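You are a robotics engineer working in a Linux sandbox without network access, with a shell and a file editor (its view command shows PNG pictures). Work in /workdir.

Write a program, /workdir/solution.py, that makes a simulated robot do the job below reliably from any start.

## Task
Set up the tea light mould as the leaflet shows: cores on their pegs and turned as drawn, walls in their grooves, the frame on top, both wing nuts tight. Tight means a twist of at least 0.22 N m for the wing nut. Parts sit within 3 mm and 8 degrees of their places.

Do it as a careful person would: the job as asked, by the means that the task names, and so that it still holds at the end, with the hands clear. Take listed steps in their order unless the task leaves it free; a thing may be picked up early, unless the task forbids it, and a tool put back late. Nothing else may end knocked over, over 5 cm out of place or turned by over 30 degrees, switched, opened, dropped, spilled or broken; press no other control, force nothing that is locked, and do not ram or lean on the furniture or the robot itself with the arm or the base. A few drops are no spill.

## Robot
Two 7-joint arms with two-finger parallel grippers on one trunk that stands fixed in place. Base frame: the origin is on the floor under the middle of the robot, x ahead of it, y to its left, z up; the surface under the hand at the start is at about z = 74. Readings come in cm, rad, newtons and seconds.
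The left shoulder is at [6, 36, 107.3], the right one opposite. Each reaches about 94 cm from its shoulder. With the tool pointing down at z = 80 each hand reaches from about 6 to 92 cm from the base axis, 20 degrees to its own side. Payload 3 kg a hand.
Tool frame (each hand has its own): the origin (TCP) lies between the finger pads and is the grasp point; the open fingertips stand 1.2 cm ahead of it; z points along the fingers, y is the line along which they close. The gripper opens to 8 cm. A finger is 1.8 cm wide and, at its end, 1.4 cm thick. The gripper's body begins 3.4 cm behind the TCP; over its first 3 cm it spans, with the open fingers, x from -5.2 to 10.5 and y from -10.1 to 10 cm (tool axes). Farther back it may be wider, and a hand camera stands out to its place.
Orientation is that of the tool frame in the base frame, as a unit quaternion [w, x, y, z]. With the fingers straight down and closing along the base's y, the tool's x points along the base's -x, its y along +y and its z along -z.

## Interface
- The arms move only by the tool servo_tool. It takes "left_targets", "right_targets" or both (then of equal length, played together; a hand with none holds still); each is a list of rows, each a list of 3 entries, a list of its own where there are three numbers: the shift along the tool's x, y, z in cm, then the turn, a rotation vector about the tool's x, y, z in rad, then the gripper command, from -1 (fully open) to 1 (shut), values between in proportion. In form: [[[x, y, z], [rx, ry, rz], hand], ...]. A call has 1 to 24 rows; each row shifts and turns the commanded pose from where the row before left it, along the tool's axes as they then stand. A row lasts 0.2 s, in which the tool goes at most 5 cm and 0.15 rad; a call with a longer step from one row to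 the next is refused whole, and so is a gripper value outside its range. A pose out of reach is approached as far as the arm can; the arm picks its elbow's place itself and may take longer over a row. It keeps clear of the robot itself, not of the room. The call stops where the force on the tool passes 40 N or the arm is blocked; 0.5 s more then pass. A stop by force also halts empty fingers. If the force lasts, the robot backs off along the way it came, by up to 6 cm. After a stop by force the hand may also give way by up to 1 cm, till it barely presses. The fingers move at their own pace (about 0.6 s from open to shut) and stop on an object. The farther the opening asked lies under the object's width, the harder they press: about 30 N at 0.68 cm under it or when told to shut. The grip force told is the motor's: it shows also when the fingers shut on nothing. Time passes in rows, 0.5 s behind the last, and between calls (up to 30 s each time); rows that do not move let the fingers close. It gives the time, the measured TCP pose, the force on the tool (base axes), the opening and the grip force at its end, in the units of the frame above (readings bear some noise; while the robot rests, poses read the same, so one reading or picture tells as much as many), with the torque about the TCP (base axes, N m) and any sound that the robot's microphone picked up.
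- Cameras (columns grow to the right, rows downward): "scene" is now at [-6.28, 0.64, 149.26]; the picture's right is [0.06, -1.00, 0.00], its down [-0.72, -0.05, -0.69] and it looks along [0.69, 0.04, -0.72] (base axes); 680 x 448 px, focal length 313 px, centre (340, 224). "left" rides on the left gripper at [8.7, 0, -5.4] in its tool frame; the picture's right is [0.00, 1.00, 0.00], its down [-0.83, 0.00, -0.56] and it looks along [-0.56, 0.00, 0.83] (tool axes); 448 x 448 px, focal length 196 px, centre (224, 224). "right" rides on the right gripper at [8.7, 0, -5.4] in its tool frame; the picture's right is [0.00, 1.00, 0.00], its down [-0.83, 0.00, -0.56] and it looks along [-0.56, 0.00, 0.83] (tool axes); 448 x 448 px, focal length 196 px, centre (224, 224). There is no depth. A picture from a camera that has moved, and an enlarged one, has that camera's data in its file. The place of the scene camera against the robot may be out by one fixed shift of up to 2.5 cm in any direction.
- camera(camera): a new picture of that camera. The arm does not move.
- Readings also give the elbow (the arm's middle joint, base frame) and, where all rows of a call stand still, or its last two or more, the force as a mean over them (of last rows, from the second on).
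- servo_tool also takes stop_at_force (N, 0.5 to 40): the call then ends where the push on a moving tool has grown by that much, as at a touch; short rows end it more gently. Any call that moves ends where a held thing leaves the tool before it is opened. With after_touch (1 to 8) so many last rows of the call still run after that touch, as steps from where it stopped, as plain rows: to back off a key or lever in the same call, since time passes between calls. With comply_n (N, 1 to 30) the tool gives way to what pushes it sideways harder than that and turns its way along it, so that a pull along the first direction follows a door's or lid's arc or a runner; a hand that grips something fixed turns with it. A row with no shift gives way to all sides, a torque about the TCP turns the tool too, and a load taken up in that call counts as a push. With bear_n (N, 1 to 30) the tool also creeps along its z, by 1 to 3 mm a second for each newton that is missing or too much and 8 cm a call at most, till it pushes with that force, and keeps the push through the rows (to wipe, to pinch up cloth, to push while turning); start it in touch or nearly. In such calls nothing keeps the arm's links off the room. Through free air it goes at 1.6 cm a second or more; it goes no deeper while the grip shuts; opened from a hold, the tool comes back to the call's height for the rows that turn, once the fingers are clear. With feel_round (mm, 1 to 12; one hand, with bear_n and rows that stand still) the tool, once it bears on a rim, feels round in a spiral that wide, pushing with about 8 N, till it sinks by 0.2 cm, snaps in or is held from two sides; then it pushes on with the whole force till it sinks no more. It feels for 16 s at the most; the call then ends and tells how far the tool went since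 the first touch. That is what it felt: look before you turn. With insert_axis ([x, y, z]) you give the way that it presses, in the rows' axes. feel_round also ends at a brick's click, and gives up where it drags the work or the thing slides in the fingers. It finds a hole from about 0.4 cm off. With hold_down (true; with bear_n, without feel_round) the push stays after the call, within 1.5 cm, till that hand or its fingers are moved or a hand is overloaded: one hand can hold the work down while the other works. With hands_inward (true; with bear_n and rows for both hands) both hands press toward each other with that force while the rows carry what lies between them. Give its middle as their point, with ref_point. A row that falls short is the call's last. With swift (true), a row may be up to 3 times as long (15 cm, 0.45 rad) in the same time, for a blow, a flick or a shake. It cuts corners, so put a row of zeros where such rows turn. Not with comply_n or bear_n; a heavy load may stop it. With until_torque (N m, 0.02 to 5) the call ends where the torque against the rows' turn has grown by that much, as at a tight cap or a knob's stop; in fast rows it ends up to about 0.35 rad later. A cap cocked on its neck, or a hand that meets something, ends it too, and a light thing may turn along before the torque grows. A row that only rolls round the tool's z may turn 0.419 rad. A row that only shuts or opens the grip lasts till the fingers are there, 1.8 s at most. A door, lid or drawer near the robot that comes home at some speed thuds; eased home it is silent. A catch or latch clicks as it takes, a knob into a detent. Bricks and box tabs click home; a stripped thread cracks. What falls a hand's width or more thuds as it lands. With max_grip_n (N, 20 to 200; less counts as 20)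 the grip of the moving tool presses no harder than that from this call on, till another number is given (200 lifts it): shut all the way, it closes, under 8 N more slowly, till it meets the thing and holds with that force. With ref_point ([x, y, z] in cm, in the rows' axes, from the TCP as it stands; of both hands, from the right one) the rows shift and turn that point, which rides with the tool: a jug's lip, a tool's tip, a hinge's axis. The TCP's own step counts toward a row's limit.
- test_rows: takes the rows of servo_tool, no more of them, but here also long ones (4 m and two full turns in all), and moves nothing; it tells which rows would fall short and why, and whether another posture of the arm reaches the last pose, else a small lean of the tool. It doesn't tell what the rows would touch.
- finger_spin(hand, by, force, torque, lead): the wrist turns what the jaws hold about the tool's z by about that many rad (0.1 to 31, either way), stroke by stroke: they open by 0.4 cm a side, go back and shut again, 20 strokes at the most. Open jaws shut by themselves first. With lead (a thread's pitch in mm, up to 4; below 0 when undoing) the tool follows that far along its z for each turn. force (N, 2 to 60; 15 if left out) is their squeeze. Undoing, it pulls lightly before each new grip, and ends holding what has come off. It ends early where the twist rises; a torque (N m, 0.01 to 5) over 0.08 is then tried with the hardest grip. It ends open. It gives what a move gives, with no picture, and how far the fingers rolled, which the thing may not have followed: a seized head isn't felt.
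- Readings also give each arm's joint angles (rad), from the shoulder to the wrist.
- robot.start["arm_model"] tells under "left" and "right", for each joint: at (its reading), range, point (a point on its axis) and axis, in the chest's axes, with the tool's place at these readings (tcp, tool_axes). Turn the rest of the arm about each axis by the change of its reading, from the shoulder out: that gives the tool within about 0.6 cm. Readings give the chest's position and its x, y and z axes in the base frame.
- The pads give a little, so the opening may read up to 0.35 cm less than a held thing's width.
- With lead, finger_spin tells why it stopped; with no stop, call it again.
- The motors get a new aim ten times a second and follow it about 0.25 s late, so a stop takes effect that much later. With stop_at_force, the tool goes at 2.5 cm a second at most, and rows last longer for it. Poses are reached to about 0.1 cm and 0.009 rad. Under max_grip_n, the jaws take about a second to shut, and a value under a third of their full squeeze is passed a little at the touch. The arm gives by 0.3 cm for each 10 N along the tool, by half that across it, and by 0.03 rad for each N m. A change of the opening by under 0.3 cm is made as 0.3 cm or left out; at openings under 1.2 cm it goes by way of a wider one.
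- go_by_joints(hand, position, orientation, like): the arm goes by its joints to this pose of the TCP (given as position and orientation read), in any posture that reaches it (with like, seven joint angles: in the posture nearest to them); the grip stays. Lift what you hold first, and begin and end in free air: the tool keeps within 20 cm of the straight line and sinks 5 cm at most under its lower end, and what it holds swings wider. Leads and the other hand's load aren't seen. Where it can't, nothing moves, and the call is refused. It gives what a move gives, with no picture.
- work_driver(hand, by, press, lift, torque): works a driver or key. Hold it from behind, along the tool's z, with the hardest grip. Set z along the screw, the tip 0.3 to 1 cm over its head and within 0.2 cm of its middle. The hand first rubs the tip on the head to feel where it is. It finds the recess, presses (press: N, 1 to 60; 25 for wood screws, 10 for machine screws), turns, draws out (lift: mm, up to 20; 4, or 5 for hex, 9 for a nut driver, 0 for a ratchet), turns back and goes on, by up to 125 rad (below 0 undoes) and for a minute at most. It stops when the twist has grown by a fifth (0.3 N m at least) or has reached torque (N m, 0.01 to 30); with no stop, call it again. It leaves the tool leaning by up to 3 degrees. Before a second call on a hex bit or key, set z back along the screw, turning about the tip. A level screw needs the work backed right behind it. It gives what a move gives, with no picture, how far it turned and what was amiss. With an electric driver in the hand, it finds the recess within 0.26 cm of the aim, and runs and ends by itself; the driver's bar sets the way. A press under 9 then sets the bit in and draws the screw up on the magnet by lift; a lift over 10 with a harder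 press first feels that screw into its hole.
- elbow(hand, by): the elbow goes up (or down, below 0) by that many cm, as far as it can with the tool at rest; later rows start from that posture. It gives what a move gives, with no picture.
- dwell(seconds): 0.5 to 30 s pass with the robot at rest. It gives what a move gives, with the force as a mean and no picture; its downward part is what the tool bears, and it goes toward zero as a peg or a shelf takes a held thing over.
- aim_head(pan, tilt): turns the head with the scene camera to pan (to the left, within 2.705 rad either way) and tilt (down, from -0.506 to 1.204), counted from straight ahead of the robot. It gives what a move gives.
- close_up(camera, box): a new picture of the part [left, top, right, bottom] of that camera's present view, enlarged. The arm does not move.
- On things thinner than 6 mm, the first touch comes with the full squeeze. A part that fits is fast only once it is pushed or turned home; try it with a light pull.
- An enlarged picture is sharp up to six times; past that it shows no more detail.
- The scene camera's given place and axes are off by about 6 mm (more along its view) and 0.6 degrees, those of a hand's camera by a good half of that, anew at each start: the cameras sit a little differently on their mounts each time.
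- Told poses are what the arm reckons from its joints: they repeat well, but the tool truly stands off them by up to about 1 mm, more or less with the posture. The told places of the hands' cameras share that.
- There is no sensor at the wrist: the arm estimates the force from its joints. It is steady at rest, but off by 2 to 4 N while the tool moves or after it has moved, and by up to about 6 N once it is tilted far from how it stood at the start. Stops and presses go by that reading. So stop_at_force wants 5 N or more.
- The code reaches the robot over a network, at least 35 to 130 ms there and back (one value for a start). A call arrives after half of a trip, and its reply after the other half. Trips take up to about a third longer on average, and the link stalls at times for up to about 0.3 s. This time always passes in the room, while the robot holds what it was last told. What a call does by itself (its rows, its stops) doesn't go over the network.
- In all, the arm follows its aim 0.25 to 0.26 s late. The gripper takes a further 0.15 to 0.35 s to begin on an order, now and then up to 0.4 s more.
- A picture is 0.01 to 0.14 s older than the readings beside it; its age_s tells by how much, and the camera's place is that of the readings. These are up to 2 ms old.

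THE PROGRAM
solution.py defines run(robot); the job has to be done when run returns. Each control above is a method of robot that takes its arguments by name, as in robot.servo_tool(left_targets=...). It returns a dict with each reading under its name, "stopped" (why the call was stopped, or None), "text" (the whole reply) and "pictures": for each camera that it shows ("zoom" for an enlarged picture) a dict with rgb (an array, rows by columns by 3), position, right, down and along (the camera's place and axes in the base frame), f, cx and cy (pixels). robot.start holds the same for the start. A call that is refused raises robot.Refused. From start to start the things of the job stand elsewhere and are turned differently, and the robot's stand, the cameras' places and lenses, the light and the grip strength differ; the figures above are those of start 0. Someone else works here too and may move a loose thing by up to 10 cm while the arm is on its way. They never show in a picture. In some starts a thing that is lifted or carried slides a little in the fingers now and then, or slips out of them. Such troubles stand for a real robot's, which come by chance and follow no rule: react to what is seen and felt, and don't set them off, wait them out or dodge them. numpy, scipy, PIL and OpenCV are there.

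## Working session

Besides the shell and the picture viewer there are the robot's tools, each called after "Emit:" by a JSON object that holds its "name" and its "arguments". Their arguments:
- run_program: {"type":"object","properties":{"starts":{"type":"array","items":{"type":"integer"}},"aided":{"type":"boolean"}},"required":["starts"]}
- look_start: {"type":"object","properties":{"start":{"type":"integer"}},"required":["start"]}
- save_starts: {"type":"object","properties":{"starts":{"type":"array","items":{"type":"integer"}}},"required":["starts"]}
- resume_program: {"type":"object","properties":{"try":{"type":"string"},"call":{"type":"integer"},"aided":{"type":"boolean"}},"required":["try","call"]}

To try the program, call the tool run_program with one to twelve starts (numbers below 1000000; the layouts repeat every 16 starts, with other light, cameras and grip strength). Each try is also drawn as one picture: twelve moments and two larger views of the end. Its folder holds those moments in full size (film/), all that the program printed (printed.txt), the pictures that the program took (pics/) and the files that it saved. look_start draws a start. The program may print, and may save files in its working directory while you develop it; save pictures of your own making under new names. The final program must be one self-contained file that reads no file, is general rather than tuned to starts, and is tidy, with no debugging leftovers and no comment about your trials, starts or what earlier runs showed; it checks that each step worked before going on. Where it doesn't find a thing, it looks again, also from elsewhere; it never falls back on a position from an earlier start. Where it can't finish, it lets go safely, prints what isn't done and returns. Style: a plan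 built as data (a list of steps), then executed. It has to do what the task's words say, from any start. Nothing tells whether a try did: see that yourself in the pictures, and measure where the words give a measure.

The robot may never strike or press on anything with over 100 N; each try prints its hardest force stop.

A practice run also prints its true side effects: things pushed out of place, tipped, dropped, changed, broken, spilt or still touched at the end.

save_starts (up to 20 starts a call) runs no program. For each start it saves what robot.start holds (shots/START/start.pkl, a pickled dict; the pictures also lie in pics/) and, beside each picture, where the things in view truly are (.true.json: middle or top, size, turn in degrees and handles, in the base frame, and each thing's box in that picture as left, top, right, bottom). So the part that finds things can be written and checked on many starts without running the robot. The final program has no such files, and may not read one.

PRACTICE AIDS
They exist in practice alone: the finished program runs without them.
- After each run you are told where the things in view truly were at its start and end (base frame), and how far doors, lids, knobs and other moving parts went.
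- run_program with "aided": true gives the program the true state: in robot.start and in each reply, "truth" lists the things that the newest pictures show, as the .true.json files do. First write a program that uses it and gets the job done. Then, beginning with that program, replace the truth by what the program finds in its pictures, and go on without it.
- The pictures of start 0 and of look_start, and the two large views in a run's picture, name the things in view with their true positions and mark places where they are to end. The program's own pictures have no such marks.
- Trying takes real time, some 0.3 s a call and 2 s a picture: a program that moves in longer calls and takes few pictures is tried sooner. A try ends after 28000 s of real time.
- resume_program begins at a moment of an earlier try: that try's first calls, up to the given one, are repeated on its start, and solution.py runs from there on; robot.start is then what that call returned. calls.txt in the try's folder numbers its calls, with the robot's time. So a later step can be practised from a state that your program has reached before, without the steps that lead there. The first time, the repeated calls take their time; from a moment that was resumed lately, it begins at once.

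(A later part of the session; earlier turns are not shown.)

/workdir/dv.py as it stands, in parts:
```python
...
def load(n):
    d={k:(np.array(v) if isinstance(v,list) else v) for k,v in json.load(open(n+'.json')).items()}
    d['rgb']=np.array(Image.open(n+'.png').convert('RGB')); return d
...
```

```bash
cd /workdir && cat src/d_world.py src/e_arm.py && cat vt.py t_survey.py
```

```text
# ---------------------------------------------------------------- what stands where


class World:
    """The board, the leaflet, the side wall, the mould's base and the parts, as last seen."""

    def __init__(self):
        self.board = self.leaflet = self.base = None
        self.wall_y = -np.inf
        self.loose, self.placed = [], []

    def things(self, but=()):
        known = [self.leaflet, self.base] + self.placed + self.loose
        return [t for t in known if t is not None and t not in but]

    def bodies(self, but=()):
        return [t.body for t in self.things(but)]

    def points(self, but=()):
        return np.vstack([apply(at, solid.skin) for solid, at in self.bodies(but)])

    def inset(self, points):
        """How far within the board's rim the points lie, seen from above."""
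        local = apply(inverse(self.board.pose), points)
        return (BOARD.solid.high[:2] - np.abs(local[..., :2])).min(-1)

    def floor(self, points, grow=0.0):
        return np.where(self.inset(points) > -grow, BOARD_TOP, TABLE_TOP)

    def headroom(self, points):
        """How far the points stay from the table, the board and the side wall."""
        board = np.maximum(points[..., 2] - BOARD_TOP, -self.inset(points))
        return np.minimum(np.minimum(board, points[..., 2] - TABLE_TOP), points[..., 1] - self.wall_y)

    def find_board(self, views):
        spots = lattice(45, 70, 0, step=1.0) + (60, 0, BOARD_TOP)
        purple = sum(v.sample(v.mask("purple"), spots).astype(int) for v in views)
        purple = (purple > 0.5 * sum(v.shows(spots).astype(int) for v in views)).reshape(91, 141)
        _, labels, sizes, _ = cv2.connectedComponentsWithStats(purple.astype(np.uint8))
        if len(sizes) < 2 or sizes[1:, 4].max() < 600:
            return False
        spots = spots[labels.ravel() == 1 + sizes[1:, 4].argmax(), :2]
        (x, y), (a, b), angle = cv2.minAreaRect(spots.astype(np.float32))
        heading = (np.radians(angle + 90 * (a < b)) % np.pi) - np.pi
        at = pose((x, y, TABLE_TOP), turn(heading * Z))
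        self.board = Thing(BOARD, fit(BOARD.solid, at, views, spread(3, 0.01, 0.001, 0.1), (2, 1, 0.6)))
        return True

    def find_side_wall(self, views):
        """The table ends at a wall on the right, where its wood gives way to grey."""
        y = np.arange(self.board.middle[1] - 42, -100, -0.5)
        wood, seen = 0, 0
        for x in self.board.middle[0] + np.arange(-12, 13, 4):
            line = np.c_[np.full(len(y), x), y, np.full(len(y), TABLE_TOP)]
            for view in views:
                shown = view.shows(line) & view.clear(line)
                seen, wood = seen + shown, wood + (shown & view.sample(view.mask("wood"), line))
        self.wall_y = y[np.argmax(np.cumsum(wood - 0.5 * seen))] + 1.0

    def find_leaflet(self, views):
        turns = turn(np.outer(np.radians(np.arange(-40, 41, 4)), Z)) @ self.board.pose[:3, :3]
        behind = apply(self.board.pose, (0, 36, 0))
        slopes = [outline_slopes(v, "grey", self.bodies([self.leaflet]), behind, 1.2) for v in views]
        poses, offsets = LEAFLET.lying(turns, *behind[:2], TABLE_TOP), lattice(14, 30, 0, step=1.0)
        scores = sweep(LEAFLET.solid, poses, offsets, views, slopes, count=120)
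        self.leaflet = Thing(LEAFLET, best_poses(LEAFLET, poses, offsets, scores, 1)[0][0])

    def scan(self, kind, count, views, margin=12):
        """Up to so many things of the kind that wide views show and that are not yet known."""
        others = self.bodies()
        step = 0.4 if kind is NUT else 0.5
        slopes = [outline_slopes(v, kind.colour, others, self.board.middle, step) for v in views]
        spots = apply(self.board.pose, lattice(41 + margin, 17 + margin, 0, step=0.7) + 1.5 * Z)
        spots = spots[spots[:, 1] > self.wall_y + 2]
        rims = sum(v.sample(np.abs(s[1:-1, 1:-1]) > 0.4, spots).astype(int) for v, s in zip(views, slopes))
        seen = sum(v.shows(spots).astype(int) for v in views)
        inward = circle(min(kind.solid.high[:2]), 8)[:, None]
        tiles = np.unique(np.round((spots[rims > 0.4 * seen, :2] + inward).reshape(-1, 2) / 6), axis=0) * 6
        turns, offsets, found = resting_turns(kind, 1.3 * step), lattice(3, 3, 0, step=step), []
        for x, y in tiles:
            here = np.array([x, y, BOARD_TOP])
            showing = [(v, s) for v, s in zip(views, slopes) if v.shows(here, -30)]
            for floor in {float(self.floor(here, grow)) for grow in (-3, 3)} if showing else ():
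                poses = kind.lying(turns, x, y, floor)
                scores = sweep(kind.plain, poses, offsets, *zip(*showing), count=32)
                found += best_poses(kind, poses, offsets, scores, 1)
        things = []
        for at, score in sorted(found, key=lambda f: -f[1]):
            if score > 0.4 and len(things) < count and self.vacant(kind, at, things):
                at = fit(kind.plain, at, views, spread(1, 0.1, 0.01, 1), (0.6, 0.45, 0.3), others)
                match = Match(kind, at, views, others)
                if match.colour > 0.3:
                    things.append(Thing(kind, match.pose))
        return things

    def locate(self, thing, views, half=3.0):
        """The best match for a thing about where it was: as it was, at rest, or lying anyhow."""
        kind, others, near = thing.kind, self.bodies([thing]), thing.middle
        step = 0.25 if kind.solid.radius < 5 else 0.4
        free = spread(2, 1, 0.5, 1)

        def best(poses):
            matches = [refined(kind, at, views, others, free) for at in poses]
            return max(matches, key=lambda m: m.score * (self.sunk(kind, m.pose) < 0.25))

        slopes = [outline_slopes(v, kind.colour, others, near, step) for v in views]
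        turns, offsets, found = resting_turns(kind, 1.6 * step), lattice(half, half, 0, step=step), []
        for floor in {float(self.floor(near, grow)) for grow in (-4, 4)}:
            poses = kind.lying(turns, *near[:2], floor)
            found += best_poses(kind, poses, offsets, sweep(kind.plain, poses, offsets, views, slopes), 3)
        match = best([thing.pose] + [at for at, _ in found])
        if match.score < 0.62:
            starts = [match.pose] + [at for at, _ in found]
            for width, count in ((2.5, 1200), (1.0, 600), (0.4, 400)):
                cell = max(step, 0.25 * width)
                slopes = [outline_slopes(v, kind.colour, others, near, cell) for v in views]
                poses = np.vstack([starts] + [jostled(kind, at, width, count // len(starts)) for at in starts])
                offsets = lattice(*[(1 + (width > 2)) * cell] * 2, 2 * cell, step=cell)
                scores = sweep(kind.plain, poses, offsets, views, slopes)
                starts = [at for at, _ in best_poses(kind, poses, offsets, scores, 8)]
            match = best([match.pose] + starts)
        match = best_variant(kind, match.pose, views, others, thing.pose)
        return refined(kind, match.pose, views, others, free, 0.17)

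    def sunk(self, kind, at):
        return -self.headroom(apply(at, kind.solid.skin)).min()

    def laid(self, kind, at):
        """The pose set level on its floor, if it is as good as that."""
        ups = np.array([v[:3, :3] @ R[2] for R in kind.rests for v in kind.alike]) @ at[:3, :3].T
        up, pivot = ups[ups[:, 2].argmax()], apply(at, kind.pivot)
        level = kind.lying(swing(up, Z) @ at[:3, :3], *pivot[:2], self.floor(pivot))
        return level if mismatch(kind, at, level, np.eye(4)[None]) < 0.12 else at

    def vacant(self, kind, at, more):
        """Whether a thing of the kind could lie there beside those known."""
        pivot = apply(at, kind.pivot)
        skins = [self.points()] if self.things() else []
        skins += [apply(t.pose, t.kind.solid.skin) for t in more]
        twins = [t for t in self.things() + more if t.kind is kind and np.linalg.norm(t.middle - pivot) < 1.8]
        return not twins and not (skins and kind.solid.room(at[None], np.vstack(skins))[0] < -0.4)
# ---------------------------------------------------------------- the arms

CAMERA = pose((8.7, 0, -5.4), turn(-0.594 * Y) @ np.c_[Y, -X, Z])
CAMERA_FOCUS, CAMERA_SIZE = 196.0, 448
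PALM_FRONT = Solid(PALM.pieces[:1], step=3)
LINK_RADII = np.array([6.0, 6.0, 6.0, 6.0, 6.5, 7.5])
GRIP_FORCE = 35


class Trouble(Exception):
    """A step did not go as meant."""


class Load:
    """A thing in a hand: grasp is the tool's pose in the thing's own axes."""

    def __init__(self, thing, grasp, width):
        self.thing, self.grasp, self.width = thing, grasp, width


class Arm:
    """One arm with its gripper and camera, and a model of its joints."""

    def __init__(self, robot, side, readings):
        self.robot, self.side, self.readings = robot, side, readings
        self.sign = 1 if side == "left" else -1
        model = robot.start["arm_model"][side]
        chest = pose(robot.start["chest position"], np.transpose(robot.start["chest axes"]))
        self.points, self.axes = apply(chest, model["point"]), unit(model["axis"]) @ chest[:3, :3].T
        self.zero_tool = chest @ pose(model["tcp"], np.transpose(model["tool_axes"]))
        self.zero, self.limits = np.array(model["at"]), np.array(model["range"])
        self.aim, self.order, self.load = self.tool, 1 - self.gap / 4, None
        self.mount, self.cast = np.eye(4), colour_cast(robot.start["pictures"][side])

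    # ------------------------------------------------------------ readings

    @property
    def tool(self):
        w, x, y, z = self.readings[self.side + "_orientation"]
        return pose(self.readings[self.side + "_position"], Rotation.from_quat([x, y, z, w]).as_matrix())

    @property
    def gap(self):
        return self.readings[self.side + "_finger_gap"]

    @property
    def joints(self):
        return np.array(self.readings[self.side + "_joint angles"])

    # ------------------------------------------------------------ the model

    def forward(self, q):
        """Tool poses, and each joint's point and axis, for rows of joint angles."""
        T, points, axes = np.eye(4), [], []
        for k in range(7):
            R = turn(np.outer(q[:, k] - self.zero[k], self.axes[k]))
            T = T @ pose(self.points[k] - R @ self.points[k], R)
            points.append(apply(T, self.points[k]))
            axes.append(T[:, :3, :3] @ self.axes[k])
        return T @ self.zero_tool, np.stack(points, 1), np.stack(axes, 1)

    def solve(self, tools):
        """Joint angles for tool poses, with the elbow up, and which of the poses they reach."""
        home = np.array([0, 0.3, 0, 2.0, 0, 0.7, 0])
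        q = np.tile(home, (len(tools), 1))
        for turn_number in range(30):
            T, points, axes = self.forward(q)
            z = T[:, :3, 2]
            miss = np.c_[(tools - T)[:, :3, 3] / 30, np.cross(z, tools[:, :3, 2])]
            turning = axes - z[:, None] * np.sum(axes * z[:, None], -1, keepdims=True)
            J = np.concatenate([np.cross(axes, T[:, None, :3, 3] - points) / 30, turning], -1)[:, :6]
            pull = (home - q)[:, :6] * (0.3 if turn_number < 22 else 0)
            want = miss - np.einsum("njk,nj->nk", J, pull)
            normal = np.swapaxes(J, 1, 2) @ J + 0.003 * np.eye(6)
            step = pull + (J @ np.linalg.solve(normal, want[..., None]))[..., 0]
            q[:, :6] += step / np.maximum(1, np.abs(step).max(1, keepdims=True) / 0.4)
            q = q.clip(self.limits[:, 0] + 0.1, self.limits[:, 1] - 0.1)
            q[:, 3] = q[:, 3].clip(0.6, None)
        roll = np.arctan2(np.sum(np.cross(T[:, :3, 0], tools[:, :3, 0]) * axes[:, 6], -1),
                          np.sum(T[:, :3, 0] * tools[:, :3, 0], -1))
        middle, half = self.limits[6].mean(), np.ptp(self.limits[6]) / 2
        q[:, 6] = middle + (roll - middle + np.pi) % (2 * np.pi) - np.pi
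        return q, (np.linalg.norm(miss, axis=1) < 0.006) & (np.abs(q[:, 6] - middle) < half - 0.2)

    def strain(self, q):
        """A cost for postures near the stretched arm or a joint's limit."""
        margin = np.minimum(q - self.limits[:, 0], self.limits[:, 1] - q)
        return 6 * np.maximum(0, 1.1 - q[:, 3]) + 4 * np.maximum(0, 0.5 - margin).sum(1)

    def links(self, q):
        """Middles of balls, of LINK_RADII, that hold the arm from the elbow to the wrist."""
        points = self.forward(q)[1]
        elbow, wrist = points[:, 3], points[:, 5]
        return np.stack([elbow + (wrist - elbow) * s for s in (0, 0.2, 0.4, 0.6, 0.8, 1)], 1)

    def skin(self, tool=None, q=None):
        """Points on the hand and the arm, as they stand or at a pose."""
        tool, q = (self.tool, self.joints) if tool is None else (tool, q)
        ball = unit(lattice(1, 1, 1, step=0.5))
        arm = self.links(q[None])[0][:, None] + LINK_RADII[:, None, None] * ball
        hand = [apply(tool, PALM.skin)] + [apply(T, FINGER.skin) for T in finger_poses(tool, self.gap)]
        return np.vstack(hand + list(arm))

    # ------------------------------------------------------------ moving

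    def call(self, name, **arguments):
        reply = getattr(self.robot, name)(**arguments)
        self.readings.update(reply)
        return reply

    def follow(self, path, step=4.5, **options):
        """Moves through the poses; tells why it stopped early, if it did."""
        poses = [self.aim]
        for goal in path:
            poses += between(poses[-1], goal, step, 0.14 if self.load is None else 0.1)
        rows = [inverse(A) @ B for A, B in zip(poses, poses[1:])]
        rows = [[row[:3, 3].tolist(), turn_vector(row[:3, :3]).tolist(), self.order] for row in rows]
        for first in range(0, len(rows), 24):
            reply = self.call("servo_tool", **{self.side + "_targets": rows[first:first + 24]}, **options)
            if reply["stopped"]:
                self.aim = self.tool
                self.check_load()
                return reply["stopped"]
        self.aim = poses[-1]
        off = difference(self.tool, self.aim)
        if np.linalg.norm(off[:3]) > 0.4 or np.linalg.norm(off[3:]) > 0.04:
            self.aim = self.tool
            return "the arm fell short"
        self.aim = nudged(self.aim, 0.3 * off)
        self.check_load()
        return None

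    def check_load(self):
        if self.load is not None and self.gap < self.load.width - 0.7:
            raise Trouble(f"the {self.load.thing.kind.name} slipped out of the fingers")

    def go(self, *path, step=4.5, **options):
        stopped = self.follow(path, step, **options)
        if stopped:
            raise Trouble(f"a move of the {self.side} arm ended early: {stopped}")

    def set_gap(self, gap, **options):
        self.order = float(np.clip(1 - gap / 4, -1, 1))
        still = [[[0, 0, 0], [0, 0, 0], self.order]] * 3
        self.call("servo_tool", **{self.side + "_targets": still}, **options)

    def shut(self):
        self.set_gap(0, max_grip_n=GRIP_FORCE)

    # ------------------------------------------------------------ looking

    def view(self, about=None, radius=0.0):
        """The hand camera's picture, or its enlarged part that shows a ball."""
        if about is None:
            picture = self.call("camera", camera=self.side)["pictures"][self.side]
        else:
            local = apply(inverse(self.tool @ CAMERA @ self.mount), about)
            scale = CAMERA_FOCUS / max(local[2], 1.0)
            half = np.clip(radius * scale * np.linalg.norm(local) / max(local[2], 1.0), 38, CAMERA_SIZE / 2)
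            u, v = np.clip(CAMERA_SIZE / 2 + scale * local[:2], half, CAMERA_SIZE - half)
            frame = [int(u - half), int(v - half), int(u + half), int(v + half)]
            picture = self.call("close_up", camera=self.side, box=frame)["pictures"]["zoom"]
        hand = [(PALM_FRONT, self.tool)] + [(FINGER, T) for T in finger_poses(self.tool, self.gap)]
        return View(picture, self.cast, self.mount, hand)
import build,time,json,sys
from _sol import *
from dv import load,tile
CAM=pose([8.7,0,-5.4],Rotation.from_matrix(np.c_[[0,1,0],[-.83,0,-.56],[-.56,0,.83]]).as_matrix())
def hview(name,gap=8.0,mount=np.eye(4),cast=None):
    p=load(name); v=View(p,colour_cast(p) if cast is None else cast,mount); tool=v.told@inverse(CAM)
    v.bodies=[(FINGER,T) for T in finger_poses(tool,gap)]+[(PALMFACE,tool)]
    return v
PALMFACE=Solid([PALM.pieces[0]],step=3)
COL=dict(purple=(90,60,140),wood=(150,120,70),grey=(255,255,255),pink=(255,80,160),blue=(0,90,255),yellow=(255,255,0),green=(0,220,80),orange=(255,100,0))
def labels(v):
    im=np.array([COL[s[0]] for s in SHADES],np.uint8)[v.shade]*v.lit[...,None]
    s=v.silhouette(v.bodies); im[s]//=2
    return im
def draw(v,things,scale=1,im=None):
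    im=cv2.resize(v.rgb.astype(np.uint8) if im is None else im,None,fx=scale,fy=scale)
    for k,T in things:
        e=Edges(v,k.solid,T,0.1); uv=(v.project(e.p)[0]+.5)*scale-.5
        for (a,b),s in zip(uv,e.support): cv2.circle(im,(int(a*16),int(b*16)),12,(0,255,0) if s>.5 else (255,0,0),-1,cv2.LINE_AA,4)
    return im
from vt import *
NAMES={k.name:k for k in (BASE,WALL,CROSS,FRAME,NUT,STAR,HEART,HEXAGON,BOARD)}; NAMES['mould leaflet']=LEAFLET
ims=[]
for s in map(int,sys.argv[1:]):
    t0=time.time()
    V=[hview(f'survey/{s}/{n}') for n in('left0','left1','right0','right1')]
    p=load(f'survey/{s}/scene'); S=View(p,colour_cast(p))
    W=World(); W.find_board([S]); b0=W.board.middle; W.find_board(V); W.find_side_wall(V[2:])
    W.base=W.scan(BASE,1,V,margin=0)[0]
    W.base.pose=best_variant(BASE,W.base.pose,V,()).pose
    tb=[t for t in json.load(open(f'survey/{s}/truth.json')) if t['name']=='mould base'][0]
    if np.linalg.norm(W.base.middle-tb['centre'])<2:
        W.base.pose[:2,3]=tb['centre'][:2]; W.base.pose[2,3]=74.8
        for vs in(V[:2],V[2:]): fit(BASE.solid,W.base.pose,vs,spread(.01,.01,.001,.01),(.8,.6,.4,.3,.2),mount=np.eye(4))
    W.find_leaflet(V+[S])
    for k,n in((STAR,1),(HEART,1),(HEXAGON,1),(CROSS,4),(FRAME,1),(WALL,2),(NUT,2)): W.loose+=W.scan(k,n,V)
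    out=[]
    for t in json.load(open(f'survey/{s}/truth.json')):
        k=NAMES[t['name']]; c=[x for x in W.things()+[W.board] if x.kind is k]
        if not c: out.append(k.name[:4]+' MISSING'); continue
        x=min(c,key=lambda x:np.linalg.norm(apply(x.pose,k.solid.middle)-t['centre'])); d=np.linalg.norm(apply(x.pose,k.solid.middle)-t['centre'])
        dy=(np.degrees(np.arctan2(x.pose[1,0],x.pose[0,0]))-t['yaw']+180)%360-180
        sc=getattr(x,'score',(1,1,1))
        if d>0.7 or sc[0]<.8 or (k in(BASE,LEAFLET) and abs(dy)>3): out.append('%s d%.1f y%.0f t%d (%.2f %.2f %.2f)'%(k.name[:4],d,dy,t['tilt'],*sc))
    print(s,'%.0fs'%(time.time()-t0),'b0 err',(b0-W.board.middle).round(1)[:2],'wall %.1f'%(W.wall_y-W.board.middle[1]),out,flush=True)
    ims+=[draw(v,[(t.kind,t.pose) for t in W.things()+[W.board]]) for v in (V[1],V[3])]
tile(ims[:12],4,'pics/a.png')
```

View /workdir/start0/pics/000_scene.png

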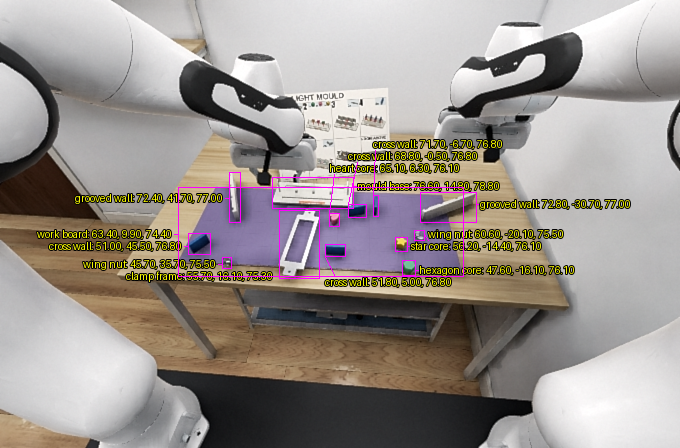

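```bash
cd /workdir && cat dv.py mont.py tab.py; cat solution.py | tail -80; ls runs survey/3; python3 - <<'E'
import json
for s in range(16):
    t=json.load(open(f'/workdir/survey/{s}/truth.json'))
    print(s,' | '.join('%s %.0f,%.0f y%.0f t%.0f'%(x['name'].split()[0][:4],x['centre'][0],x['centre'][1],x['yaw'],x['tilt']) for x in t))
E
```

```text
import json,numpy as np,cv2
from PIL import Image
def load(n):
    d={k:(np.array(v) if isinstance(v,list) else v) for k,v in json.load(open(n+'.json')).items()}
    d['rgb']=np.array(Image.open(n+'.png').convert('RGB')); return d
def proj(pic,P):
    d=np.asarray(P,float)-pic['position']
    z=d@pic['along']
    return np.stack([pic['cx']+pic['f']*(d@pic['right'])/z,pic['cy']+pic['f']*(d@pic['down'])/z],-1)
def back(pic,uv,z):
    uv=np.asarray(uv,float)
    d=pic['along']+((uv[...,:1]-pic['cx'])*pic['right']+(uv[...,1:]-pic['cy'])*pic['down'])/pic['f']
    return pic['position']+d*((z-pic['position'][2])/d[...,2:])
def tile(ims,cols,out):
    h=max(i.shape[0] for i in ims);w=max(i.shape[1] for i in ims)
    W=np.zeros((h*((len(ims)+cols-1)//cols),w*cols,3),np.uint8)
    for k,i in enumerate(ims):
        if i.ndim==2: i=np.dstack([i]*3)
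        W[(k//cols)*h:(k//cols)*h+i.shape[0],(k%cols)*w:(k%cols)*w+i.shape[1]]=i
    Image.fromarray(W).save(out)
from scipy.ndimage import map_coordinates, gaussian_filter1d
def scan(pic,A,B,thr=6,step=0.005):
    A=np.array(A,float);B=np.array(B,float);L=np.linalg.norm(B-A);t=np.arange(0,L,step)
    uv=proj(pic,A+np.outer(t/L,B-A))-0.5
    v=np.stack([map_coordinates(pic['rgb'][...,c].astype(float),[uv[:,1],uv[:,0]],order=1,mode='nearest') for c in range(3)],1)
    px=np.linalg.norm(uv[-1]-uv[0])/len(t)
    g=np.linalg.norm(gaussian_filter1d(v,0.9/px,axis=0,order=1),axis=1)/px
    k=[i for i in range(1,len(g)-1) if g[i]>g[i-1] and g[i]>=g[i+1] and g[i]>thr]
    return [(round(float(t[i]-L/2),3),int(g[i])) for i in k]
import sys
from PIL import Image, ImageDraw
def mont(files,out,cols=3,scale=1.0,rot=False):
    ims=[Image.open(f).convert('RGB') for f in files]
    if rot: ims=[i.rotate(180) for i in ims]
    ims=[i.resize((int(i.width*scale),int(i.height*scale)),Image.LANCZOS) for i in ims]
    w=max(i.width for i in ims);h=max(i.height for i in ims)
    W=Image.new('RGB',(w*cols,h*((len(ims)+cols-1)//cols)))
    for k,i in enumerate(ims):
        ImageDraw.Draw(i).text((3,3),files[k].split('/')[-1][:-4],fill=(255,0,0))
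        W.paste(i,((k%cols)*w,(k//cols)*h))
    W.save(out)
if __name__=='__main__':
    mont(sys.argv[4:],sys.argv[1],int(sys.argv[2]),abs(float(sys.argv[3])),float(sys.argv[3])<0)
import json,glob,pickle
for s in range(16):
    th={}
    for c in ['scene','left','right']:
        for t in json.load(open(f'shots/{s}/pics/000_{c}.true.json'))['things']:
            th[(t['name'],tuple(t['centre']))]=t
    d=pickle.load(open(f'shots/{s}/start.pkl','rb'))
    print('--- start',s,d['left_position'],d['right_position'],d['head pan, tilt'],d['pictures']['scene']['f'],d['pictures']['left']['f'],d['pictures']['right']['f'], d['chest position'])
    for k in sorted(th):
        t=th[k]; print('  ',t['name'],t['centre'],t['size'],t['yaw'],t['tilt'],t['foot_top_z'],{a:b for a,b in t.items() if a not in('name','centre','size','yaw','tilt','foot_top_z','box')} or '')
from PIL import Image
def q2R(q): return Rot.from_quat([q[1],q[2],q[3],q[0]]).as_matrix()
def Rz(a): return Rot.from_rotvec([0,0,a]).as_matrix()
DOWN=np.array([[-1.,0,0],[0,1,0],[0,0,-1]])
class Bot:
    def __init__(s,robot):
        s.r=robot; s.last=robot.start; s.grip={'left':-1,'right':-1}
    def pose(s,h): return np.array(s.last[h+'_position']),q2R(s.last[h+'_orientation'])
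    def rows(s,h,p,R,step=4.5,turn=0.14):
        p0,R0=s.pose(h); rv=Rot.from_matrix(R0.T@R).as_rotvec()
        n=int(max(1,np.ceil(np.linalg.norm(p-p0)/step),np.ceil(np.linalg.norm(rv)/turn)))
        out=[]
        for i in range(n):
            Ri=R0@Rot.from_rotvec(rv*i/n).as_matrix()
            out.append([list(map(float,Ri.T@(p-p0)/n)),list(map(float,rv/n)),s.grip[h]])
        return out
    def go(s,h,p,R,**k):
        rows=s.rows(h,np.array(p,float),R,k.pop('step',4.5))
        for i in range(0,len(rows),24):
            t=time.time()
            s.last=s.r.servo_tool(**{h+'_targets':rows[i:i+24]},**k)
            if s.last['stopped']: print('stopped',s.last['stopped']); break
        return s.last
def save(name,pic):
    Image.fromarray(np.asarray(pic['rgb'])).save(name+'.png')
    json.dump({k:(np.asarray(v).tolist()) for k,v in pic.items() if k!='rgb'},open(name+'.json','w'))
def proj(pic,P):
    d=np.asarray(P,float)-pic['position']
    z=d@pic['along']
    return np.stack([pic['cx']+pic['f']*(d@pic['right'])/z,pic['cy']+pic['f']*(d@pic['down'])/z],-1)
CAM_P=np.array([8.7,0,-5.4]); CAM_A=np.array([-0.56,0,0.83]); CAM_A/=np.linalg.norm(CAM_A)
def Ry(a): return Rot.from_rotvec([0,a,0]).as_matrix()
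def look_pose(target,dist,yaw=0.,pitch=0.):
    """pitch 0: tool down. pitch=0.593: camera straight down"""
    R=Rz(yaw)@Ry(pitch)@DOWN
    return np.asarray(target,float)-R@CAM_A*dist-R@CAM_P,R
def zoom_at(robot,cam,pic,P,half):
    u,v=proj(pic,P); W=pic['rgb'].shape[1]; H=pic['rgb'].shape[0]
    u=min(max(u,half),W-half); v=min(max(v,half),H-half)
    return robot.close_up(camera=cam,box=[int(u-half),int(v-half),int(u+half),int(v+half)])
def Rx(a): return Rot.from_rotvec([a,0,0]).as_matrix()
def zbox(b,h,P,r):
    p,R=b.pose(h)
    A=R@CAM_A; rt=R[:,1]; dn=np.cross(A,rt)
    pic=dict(position=p+R@CAM_P,along=A,right=rt,down=dn,f=196.1,cx=224,cy=224)
    u,v=proj(pic,P); half=min(224,max(38,196*r/((np.array(P)-pic['position'])@A)))
    u=min(max(u,half),448-half); v=min(max(v,half),448-half)
    return b.r.close_up(camera=h,box=[int(u-half),int(v-half),int(u+half),int(v+half)])['pictures']['zoom']
def grip(b,h,g,**k):
    b.grip[h]=g
    b.last=b.r.servo_tool(**{h+'_targets':[[[0,0,0],[0,0,0],g]]*3},**k)
    print('grip',h,b.last[h+'_finger_gap'],b.last[h+'_grasp_force'],b.last[h+'_force'],b.last['stopped'])
def gapcmd(w): return 1-w/4

def run(robot):
    b=Bot(robot); h='left'
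    b.go('right',[45,-30,110],DOWN)
    p,R=np.array(robot.start[h+'_position']),q2R(robot.start[h+'_orientation'])
    C=[p,R]; out=[]
    def to(p,R,step=4.5,still=0,tag='',**k):
        p=np.array(p,float); p0,R0=C; rv=Rot.from_matrix(R0.T@R).as_rotvec()
        n=int(max(1,np.ceil(np.linalg.norm(p-p0)/step),np.ceil(np.linalg.norm(rv)/.14)))
        rows=[[list(map(float,(R0@Rot.from_rotvec(rv*i/n).as_matrix()).T@(p-p0)/n)),list(map(float,rv/n)),-1] for i in range(n)]+[[[0,0,0],[0,0,0],-1]]*still
        b.last=robot.servo_tool(left_targets=rows,**k); C[:]=p,R
        q,Q=b.pose(h)
        print(tag,'d',np.round(p-p0,2),'err',np.round(q-p,2),np.round(Rot.from_matrix(Q@R.T).as_rotvec()*1000).astype(int),'F',b.last[h+'_force'],'T',b.last[h+'_ft_torque'][2],'STOP' if b.last['stopped'] else '')
        if b.last['stopped']: C[:]=q,Q
        return q,Q
    P=np.array([54,8,92.]); to(P,DOWN); to(P,DOWN,still=5)
    for d in ([.05,0,0],[.05,0,0],[.05,0,0],[-.05,0,0],[-.05,0,0],[-.05,0,0],[-.05,0,0],[0,.05,0],[0,.05,0],[0,.05,0],[0,-.05,0],[0,-.05,0],[0,-.05,0],[0,0,-.3],[0,0,-.3],[0,0,-.3]):
        P=P+d; to(P,DOWN)
    R=DOWN
    for a in (.004,.004,.004,-.004,-.004,-.004): R=Rz(a)@R; to(P,R,tag='yaw%.3f'%a)
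    for f in (5,5,6,8):
        P=P+[0,0,2]; to(P,R); P=P-[0,0,2]; to(P,R,step=.2,stop_at_force=f,tag='guard%d'%f)
    R=Rz(-1.5)@DOWN; P=np.array([70,0,92.]); to(P,R); P=P-[0,0,3];to(P,R)
    for i in range(4):
        q,Q=b.pose(h); to(C[0]+P-q,R@Q.T@C[1],tag='corr'); print('   left',np.round(b.pose(h)[0]-P,2),np.round(Rot.from_matrix(b.pose(h)[1]@R.T).as_rotvec()*1000))
    to(C[0]-[0,0,1],C[1],step=.1,stop_at_force=6)
    to(C[0]-[0,0,1],C[1],step=.1,stop_at_force=6)
runs:
002_start1
003_start1
004_start1
005_start0
005_start2
005_start9
006_start1
006_start3
006_start4
006_start5
006_start6
006_start7
006_start8
007_start10
007_start11
007_start12
007_start13
007_start14
007_start15
008_start3
009_start3
010_start3
011_start3
012_start3
013_start3
014_start5

survey/3:
calls.txt
film
film.png
leaf.json
leaf.png
left0.json
left0.png
left1.json
left1.png
pics
printed.txt
right0.json
right0.png
right1.json
right1.png
scene.json
scene.png
solution.py
truth.json
0 moul 77,15 y-89 t0 | star 56,-14 y-103 t0 | hear 65,6 y27 t0 | hexa 48,-16 y-161 t0 | groo 72,42 y21 t0 | groo 73,-31 y-60 t0 | cros 52,5 y-179 t0 | cros 51,46 y55 t0 | cros 69,-0 y19 t0 | cros 72,-7 y-91 t0 | clam 56,16 y-5 t0 | wing 46,36 y-167 t90 | wing 61,-20 y19 t90 | work 63,10 y-89 t0 | moul 98,10 y-77 t0
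1 moul 51,10 y-90 t0 | star 61,6 y-142 t0 | hear 53,38 y87 t0 | hexa 54,-33 y-141 t0 | groo 39,45 y-53 t0 | groo 40,-24 y149 t0 | cros 59,27 y150 t0 | cros 33,31 y-69 t14 | cros 56,-13 y-36 t0 | cros 44,-12 y-162 t0 | clam 39,10 y-90 t0 | wing 49,50 y-30 t90 | wing 67,2 y110 t90 | work 51,10 y-90 t0 | moul 85,6 y-96 t0
2 moul 52,1 y-89 t0 | star 39,-34 y137 t0 | hear 56,41 y89 t0 | hexa 45,-37 y8 t0 | groo 64,15 y-55 t0 | groo 59,-40 y105 t0 | cros 31,21 y-157 t90 | cros 62,36 y-150 t0 | cros 62,-20 y144 t0 | cros 66,-11 y144 t0 | clam 40,1 y-89 t0 | wing 44,25 y-64 t90 | wing 50,-42 y-44 t117 | work 52,1 y-89 t0 | moul 84,-10 y-85 t0
3 moul 55,3 y-90 t0 | star 65,-1 y-21 t0 | hear 66,20 y-89 t0 | hexa 43,-22 y159 t0 | groo 49,42 y144 t0 | groo 56,-37 y19 t0 | cros 61,38 y-149 t0 | cros 58,22 y105 t0 | cros 50,-15 y-35 t0 | cros 70,-6 y-88 t0 | clam 43,3 y-90 t0 | wing 66,30 y1 t90 | wing 58,-18 y-121 t90 | work 55,3 y-90 t0 | moul 92,9 y-100 t0
4 moul 60,9 y-88 t0 | star 69,-30 y158 t0 | hear 76,16 y-68 t0 | hexa 42,-7 y91 t0 | groo 67,28 y173 t0 | groo 47,-28 y-92 t0 | cros 55,34 y-16 t0 | cros 69,18 y-143 t0 | cros 80,-15 y-114 t11 | cros 59,-17 y-170 t0 | clam 48,8 y-88 t0 | wing 68,10 y58 t90 | wing 63,-14 y4 t90 | work 60,9 y-88 t0 | moul 95,18 y-99 t0
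5 moul 66,0 y-90 t0 | star 77,-8 y-111 t0 | hear 75,8 y1 t0 | hexa 69,-38 y145 t0 | groo 66,39 y-32 t0 | groo 54,-32 y87 t0 | cros 69,22 y-108 t0 | cros 56,21 y119 t0 | cros 76,-20 y-46 t0 | cros 64,-28 y27 t0 | clam 54,0 y-90 t0 | wing 49,22 y-52 t90 | wing 70,-28 y-117 t90 | work 66,0 y-90 t0 | moul 102,-5 y-106 t0
6 moul 48,3 y-89 t0 | star 64,2 y-6 t0 | hear 58,26 y-61 t0 | hexa 27,-7 y85 t0 | groo 50,35 y1 t0 | groo 56,-27 y172 t0 | cros 46,40 y109 t0 | cros 35,38 y-48 t0 | cros 38,-31 y-69 t0 | cros 29,-14 y6 t90 | clam 36,3 y-89 t0 | wing 61,20 y-102 t90 | wing 60,11 y125 t90 | moul 79,2 y-90 t0 | work 48,3 y-89 t0
7 moul 56,5 y-92 t0 | star 39,-15 y-155 t0 | hear 64,44 y151 t0 | hexa 64,-14 y128 t0 | groo 64,31 y-162 t0 | groo 59,-25 y15 t0 | cros 72,5 y-120 t0 | cros 64,21 y-6 t0 | cros 72,-11 y-64 t0 | cros 75,-4 y179 t100 | clam 44,5 y-92 t0 | wing 73,14 y-99 t90 | wing 43,-29 y-85 t90 | work 56,5 y-92 t0 | moul 92,12 y-103 t0
8 moul 53,4 y-93 t0 | star 34,-12 y153 t25 | hear 52,24 y-133 t0 | hexa 56,-34 y-129 t0 | groo 63,18 y-85 t0 | groo 48,-28 y-79 t0 | cros 61,31 y71 t0 | cros 53,42 y-151 t0 | cros 58,-17 y-14 t0 | cros 36,-22 y24 t0 | clam 41,5 y-93 t0 | wing 39,38 y-40 t90 | wing 67,-2 y-85 t90 | work 53,4 y-93 t0 | moul 85,-9 y-95 t0
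9 moul 60,8 y63 t0 | star 32,-10 y-87 t0 | hear 38,31 y-77 t0 | hexa 43,-30 y-78 t0 | groo 43,38 y1 t0 | groo 55,-22 y-13 t0 | cros 62,41 y177 t0 | cros 58,34 y-117 t0 | cros 57,-31 y60 t0 | cros 68,-8 y-88 t0 | clam 40,7 y-90 t0 | wing 45,46 y-128 t90 | wing 48,-13 y-108 t90 | moul 84,16 y-92 t0 | work 52,7 y-90 t0
10 moul 66,17 y113 t0 | star 52,-7 y166 t0 | hear 43,38 y46 t0 | hexa 57,-18 y85 t0 | groo 57,43 y4 t0 | groo 71,-24 y-120 t0 | cros 50,50 y124 t0 | cros 59,49 y-146 t0 | cros 66,-3 y178 t0 | cros 40,-20 y-10 t0 | clam 44,13 y-99 t0 | wing 42,44 y-167 t90 | wing 58,-24 y41 t90 | work 57,11 y-86 t0 | moul 92,4 y-92 t0
11 moul 69,-0 y-83 t0 | star 55,-23 y-22 t0 | hear 65,23 y-108 t0 | hexa 79,-10 y120 t0 | groo 72,37 y-43 t0 | groo 64,-29 y-118 t0 | cros 52,16 y-124 t0 | cros 78,14 y-14 t0 | cros 82,4 y13 t0 | cros 84,-20 y-144 t0 | clam 56,-3 y-88 t0 | wing 48,22 y-173 t117 | wing 74,-34 y154 t90 | work 68,-3 y-88 t0 | moul 102,7 y-87 t0
12 moul 52,11 y-86 t0 | star 39,-13 y5 t0 | hear 49,28 y118 t0 | hexa 53,-31 y43 t33 | groo 44,42 y-177 t0 | groo 60,-10 y17 t0 | cros 61,37 y-46 t0 | cros 61,52 y132 t0 | cros 68,10 y160 t0 | cros 62,3 y63 t0 | clam 40,10 y-86 t0 | wing 35,36 y34 t90 | wing 64,-16 y-133 t90 | work 52,11 y-86 t0 | moul 87,18 y-86 t0
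13 moul 54,-3 y-82 t0 | star 51,-38 y69 t0 | hear 34,29 y-10 t0 | hexa 63,-26 y0 t0 | groo 47,37 y-32 t0 | groo 44,-40 y-78 t0 | cros 64,21 y14 t0 | cros 54,18 y-149 t0 | cros 66,-13 y43 t0 | cros 57,-28 y-69 t0 | clam 37,5 y-97 t0 | wing 48,22 y-115 t90 | wing 66,-22 y176 t90 | moul 86,9 y-77 t0 | work 50,0 y-90 t0
14 moul 47,-9 y87 t0 | star 57,4 y151 t0 | hear 41,23 y96 t0 | hexa 58,-8 y113 t0 | groo 45,42 y33 t0 | groo 56,-34 y-81 t0 | cros 57,40 y175 t0 | cros 60,19 y129 t0 | cros 46,-29 y116 t0 | cros 39,-35 y-151 t0 | clam 35,4 y-91 t0 | wing 59,29 y113 t90 | wing 64,-13 y-132 t89 | moul 79,15 y-82 t0 | work 47,4 y-91 t0
15 moul 62,4 y-92 t0 | star 44,-26 y20 t0 | hear 63,43 y148 t0 | hexa 57,-20 y-65 t0 | groo 71,30 y-165 t0 | groo 63,-36 y103 t0 | cros 72,2 y-177 t0 | cros 78,0 y-8 t0 | cros 74,-7 y-120 t0 | cros 73,-30 y37 t0 | clam 50,5 y-92 t0 | wing 54,28 y53 t90 | wing 79,-16 y157 t91 | work 62,4 y-92 t0 | moul 94,8 y-93 t0
```

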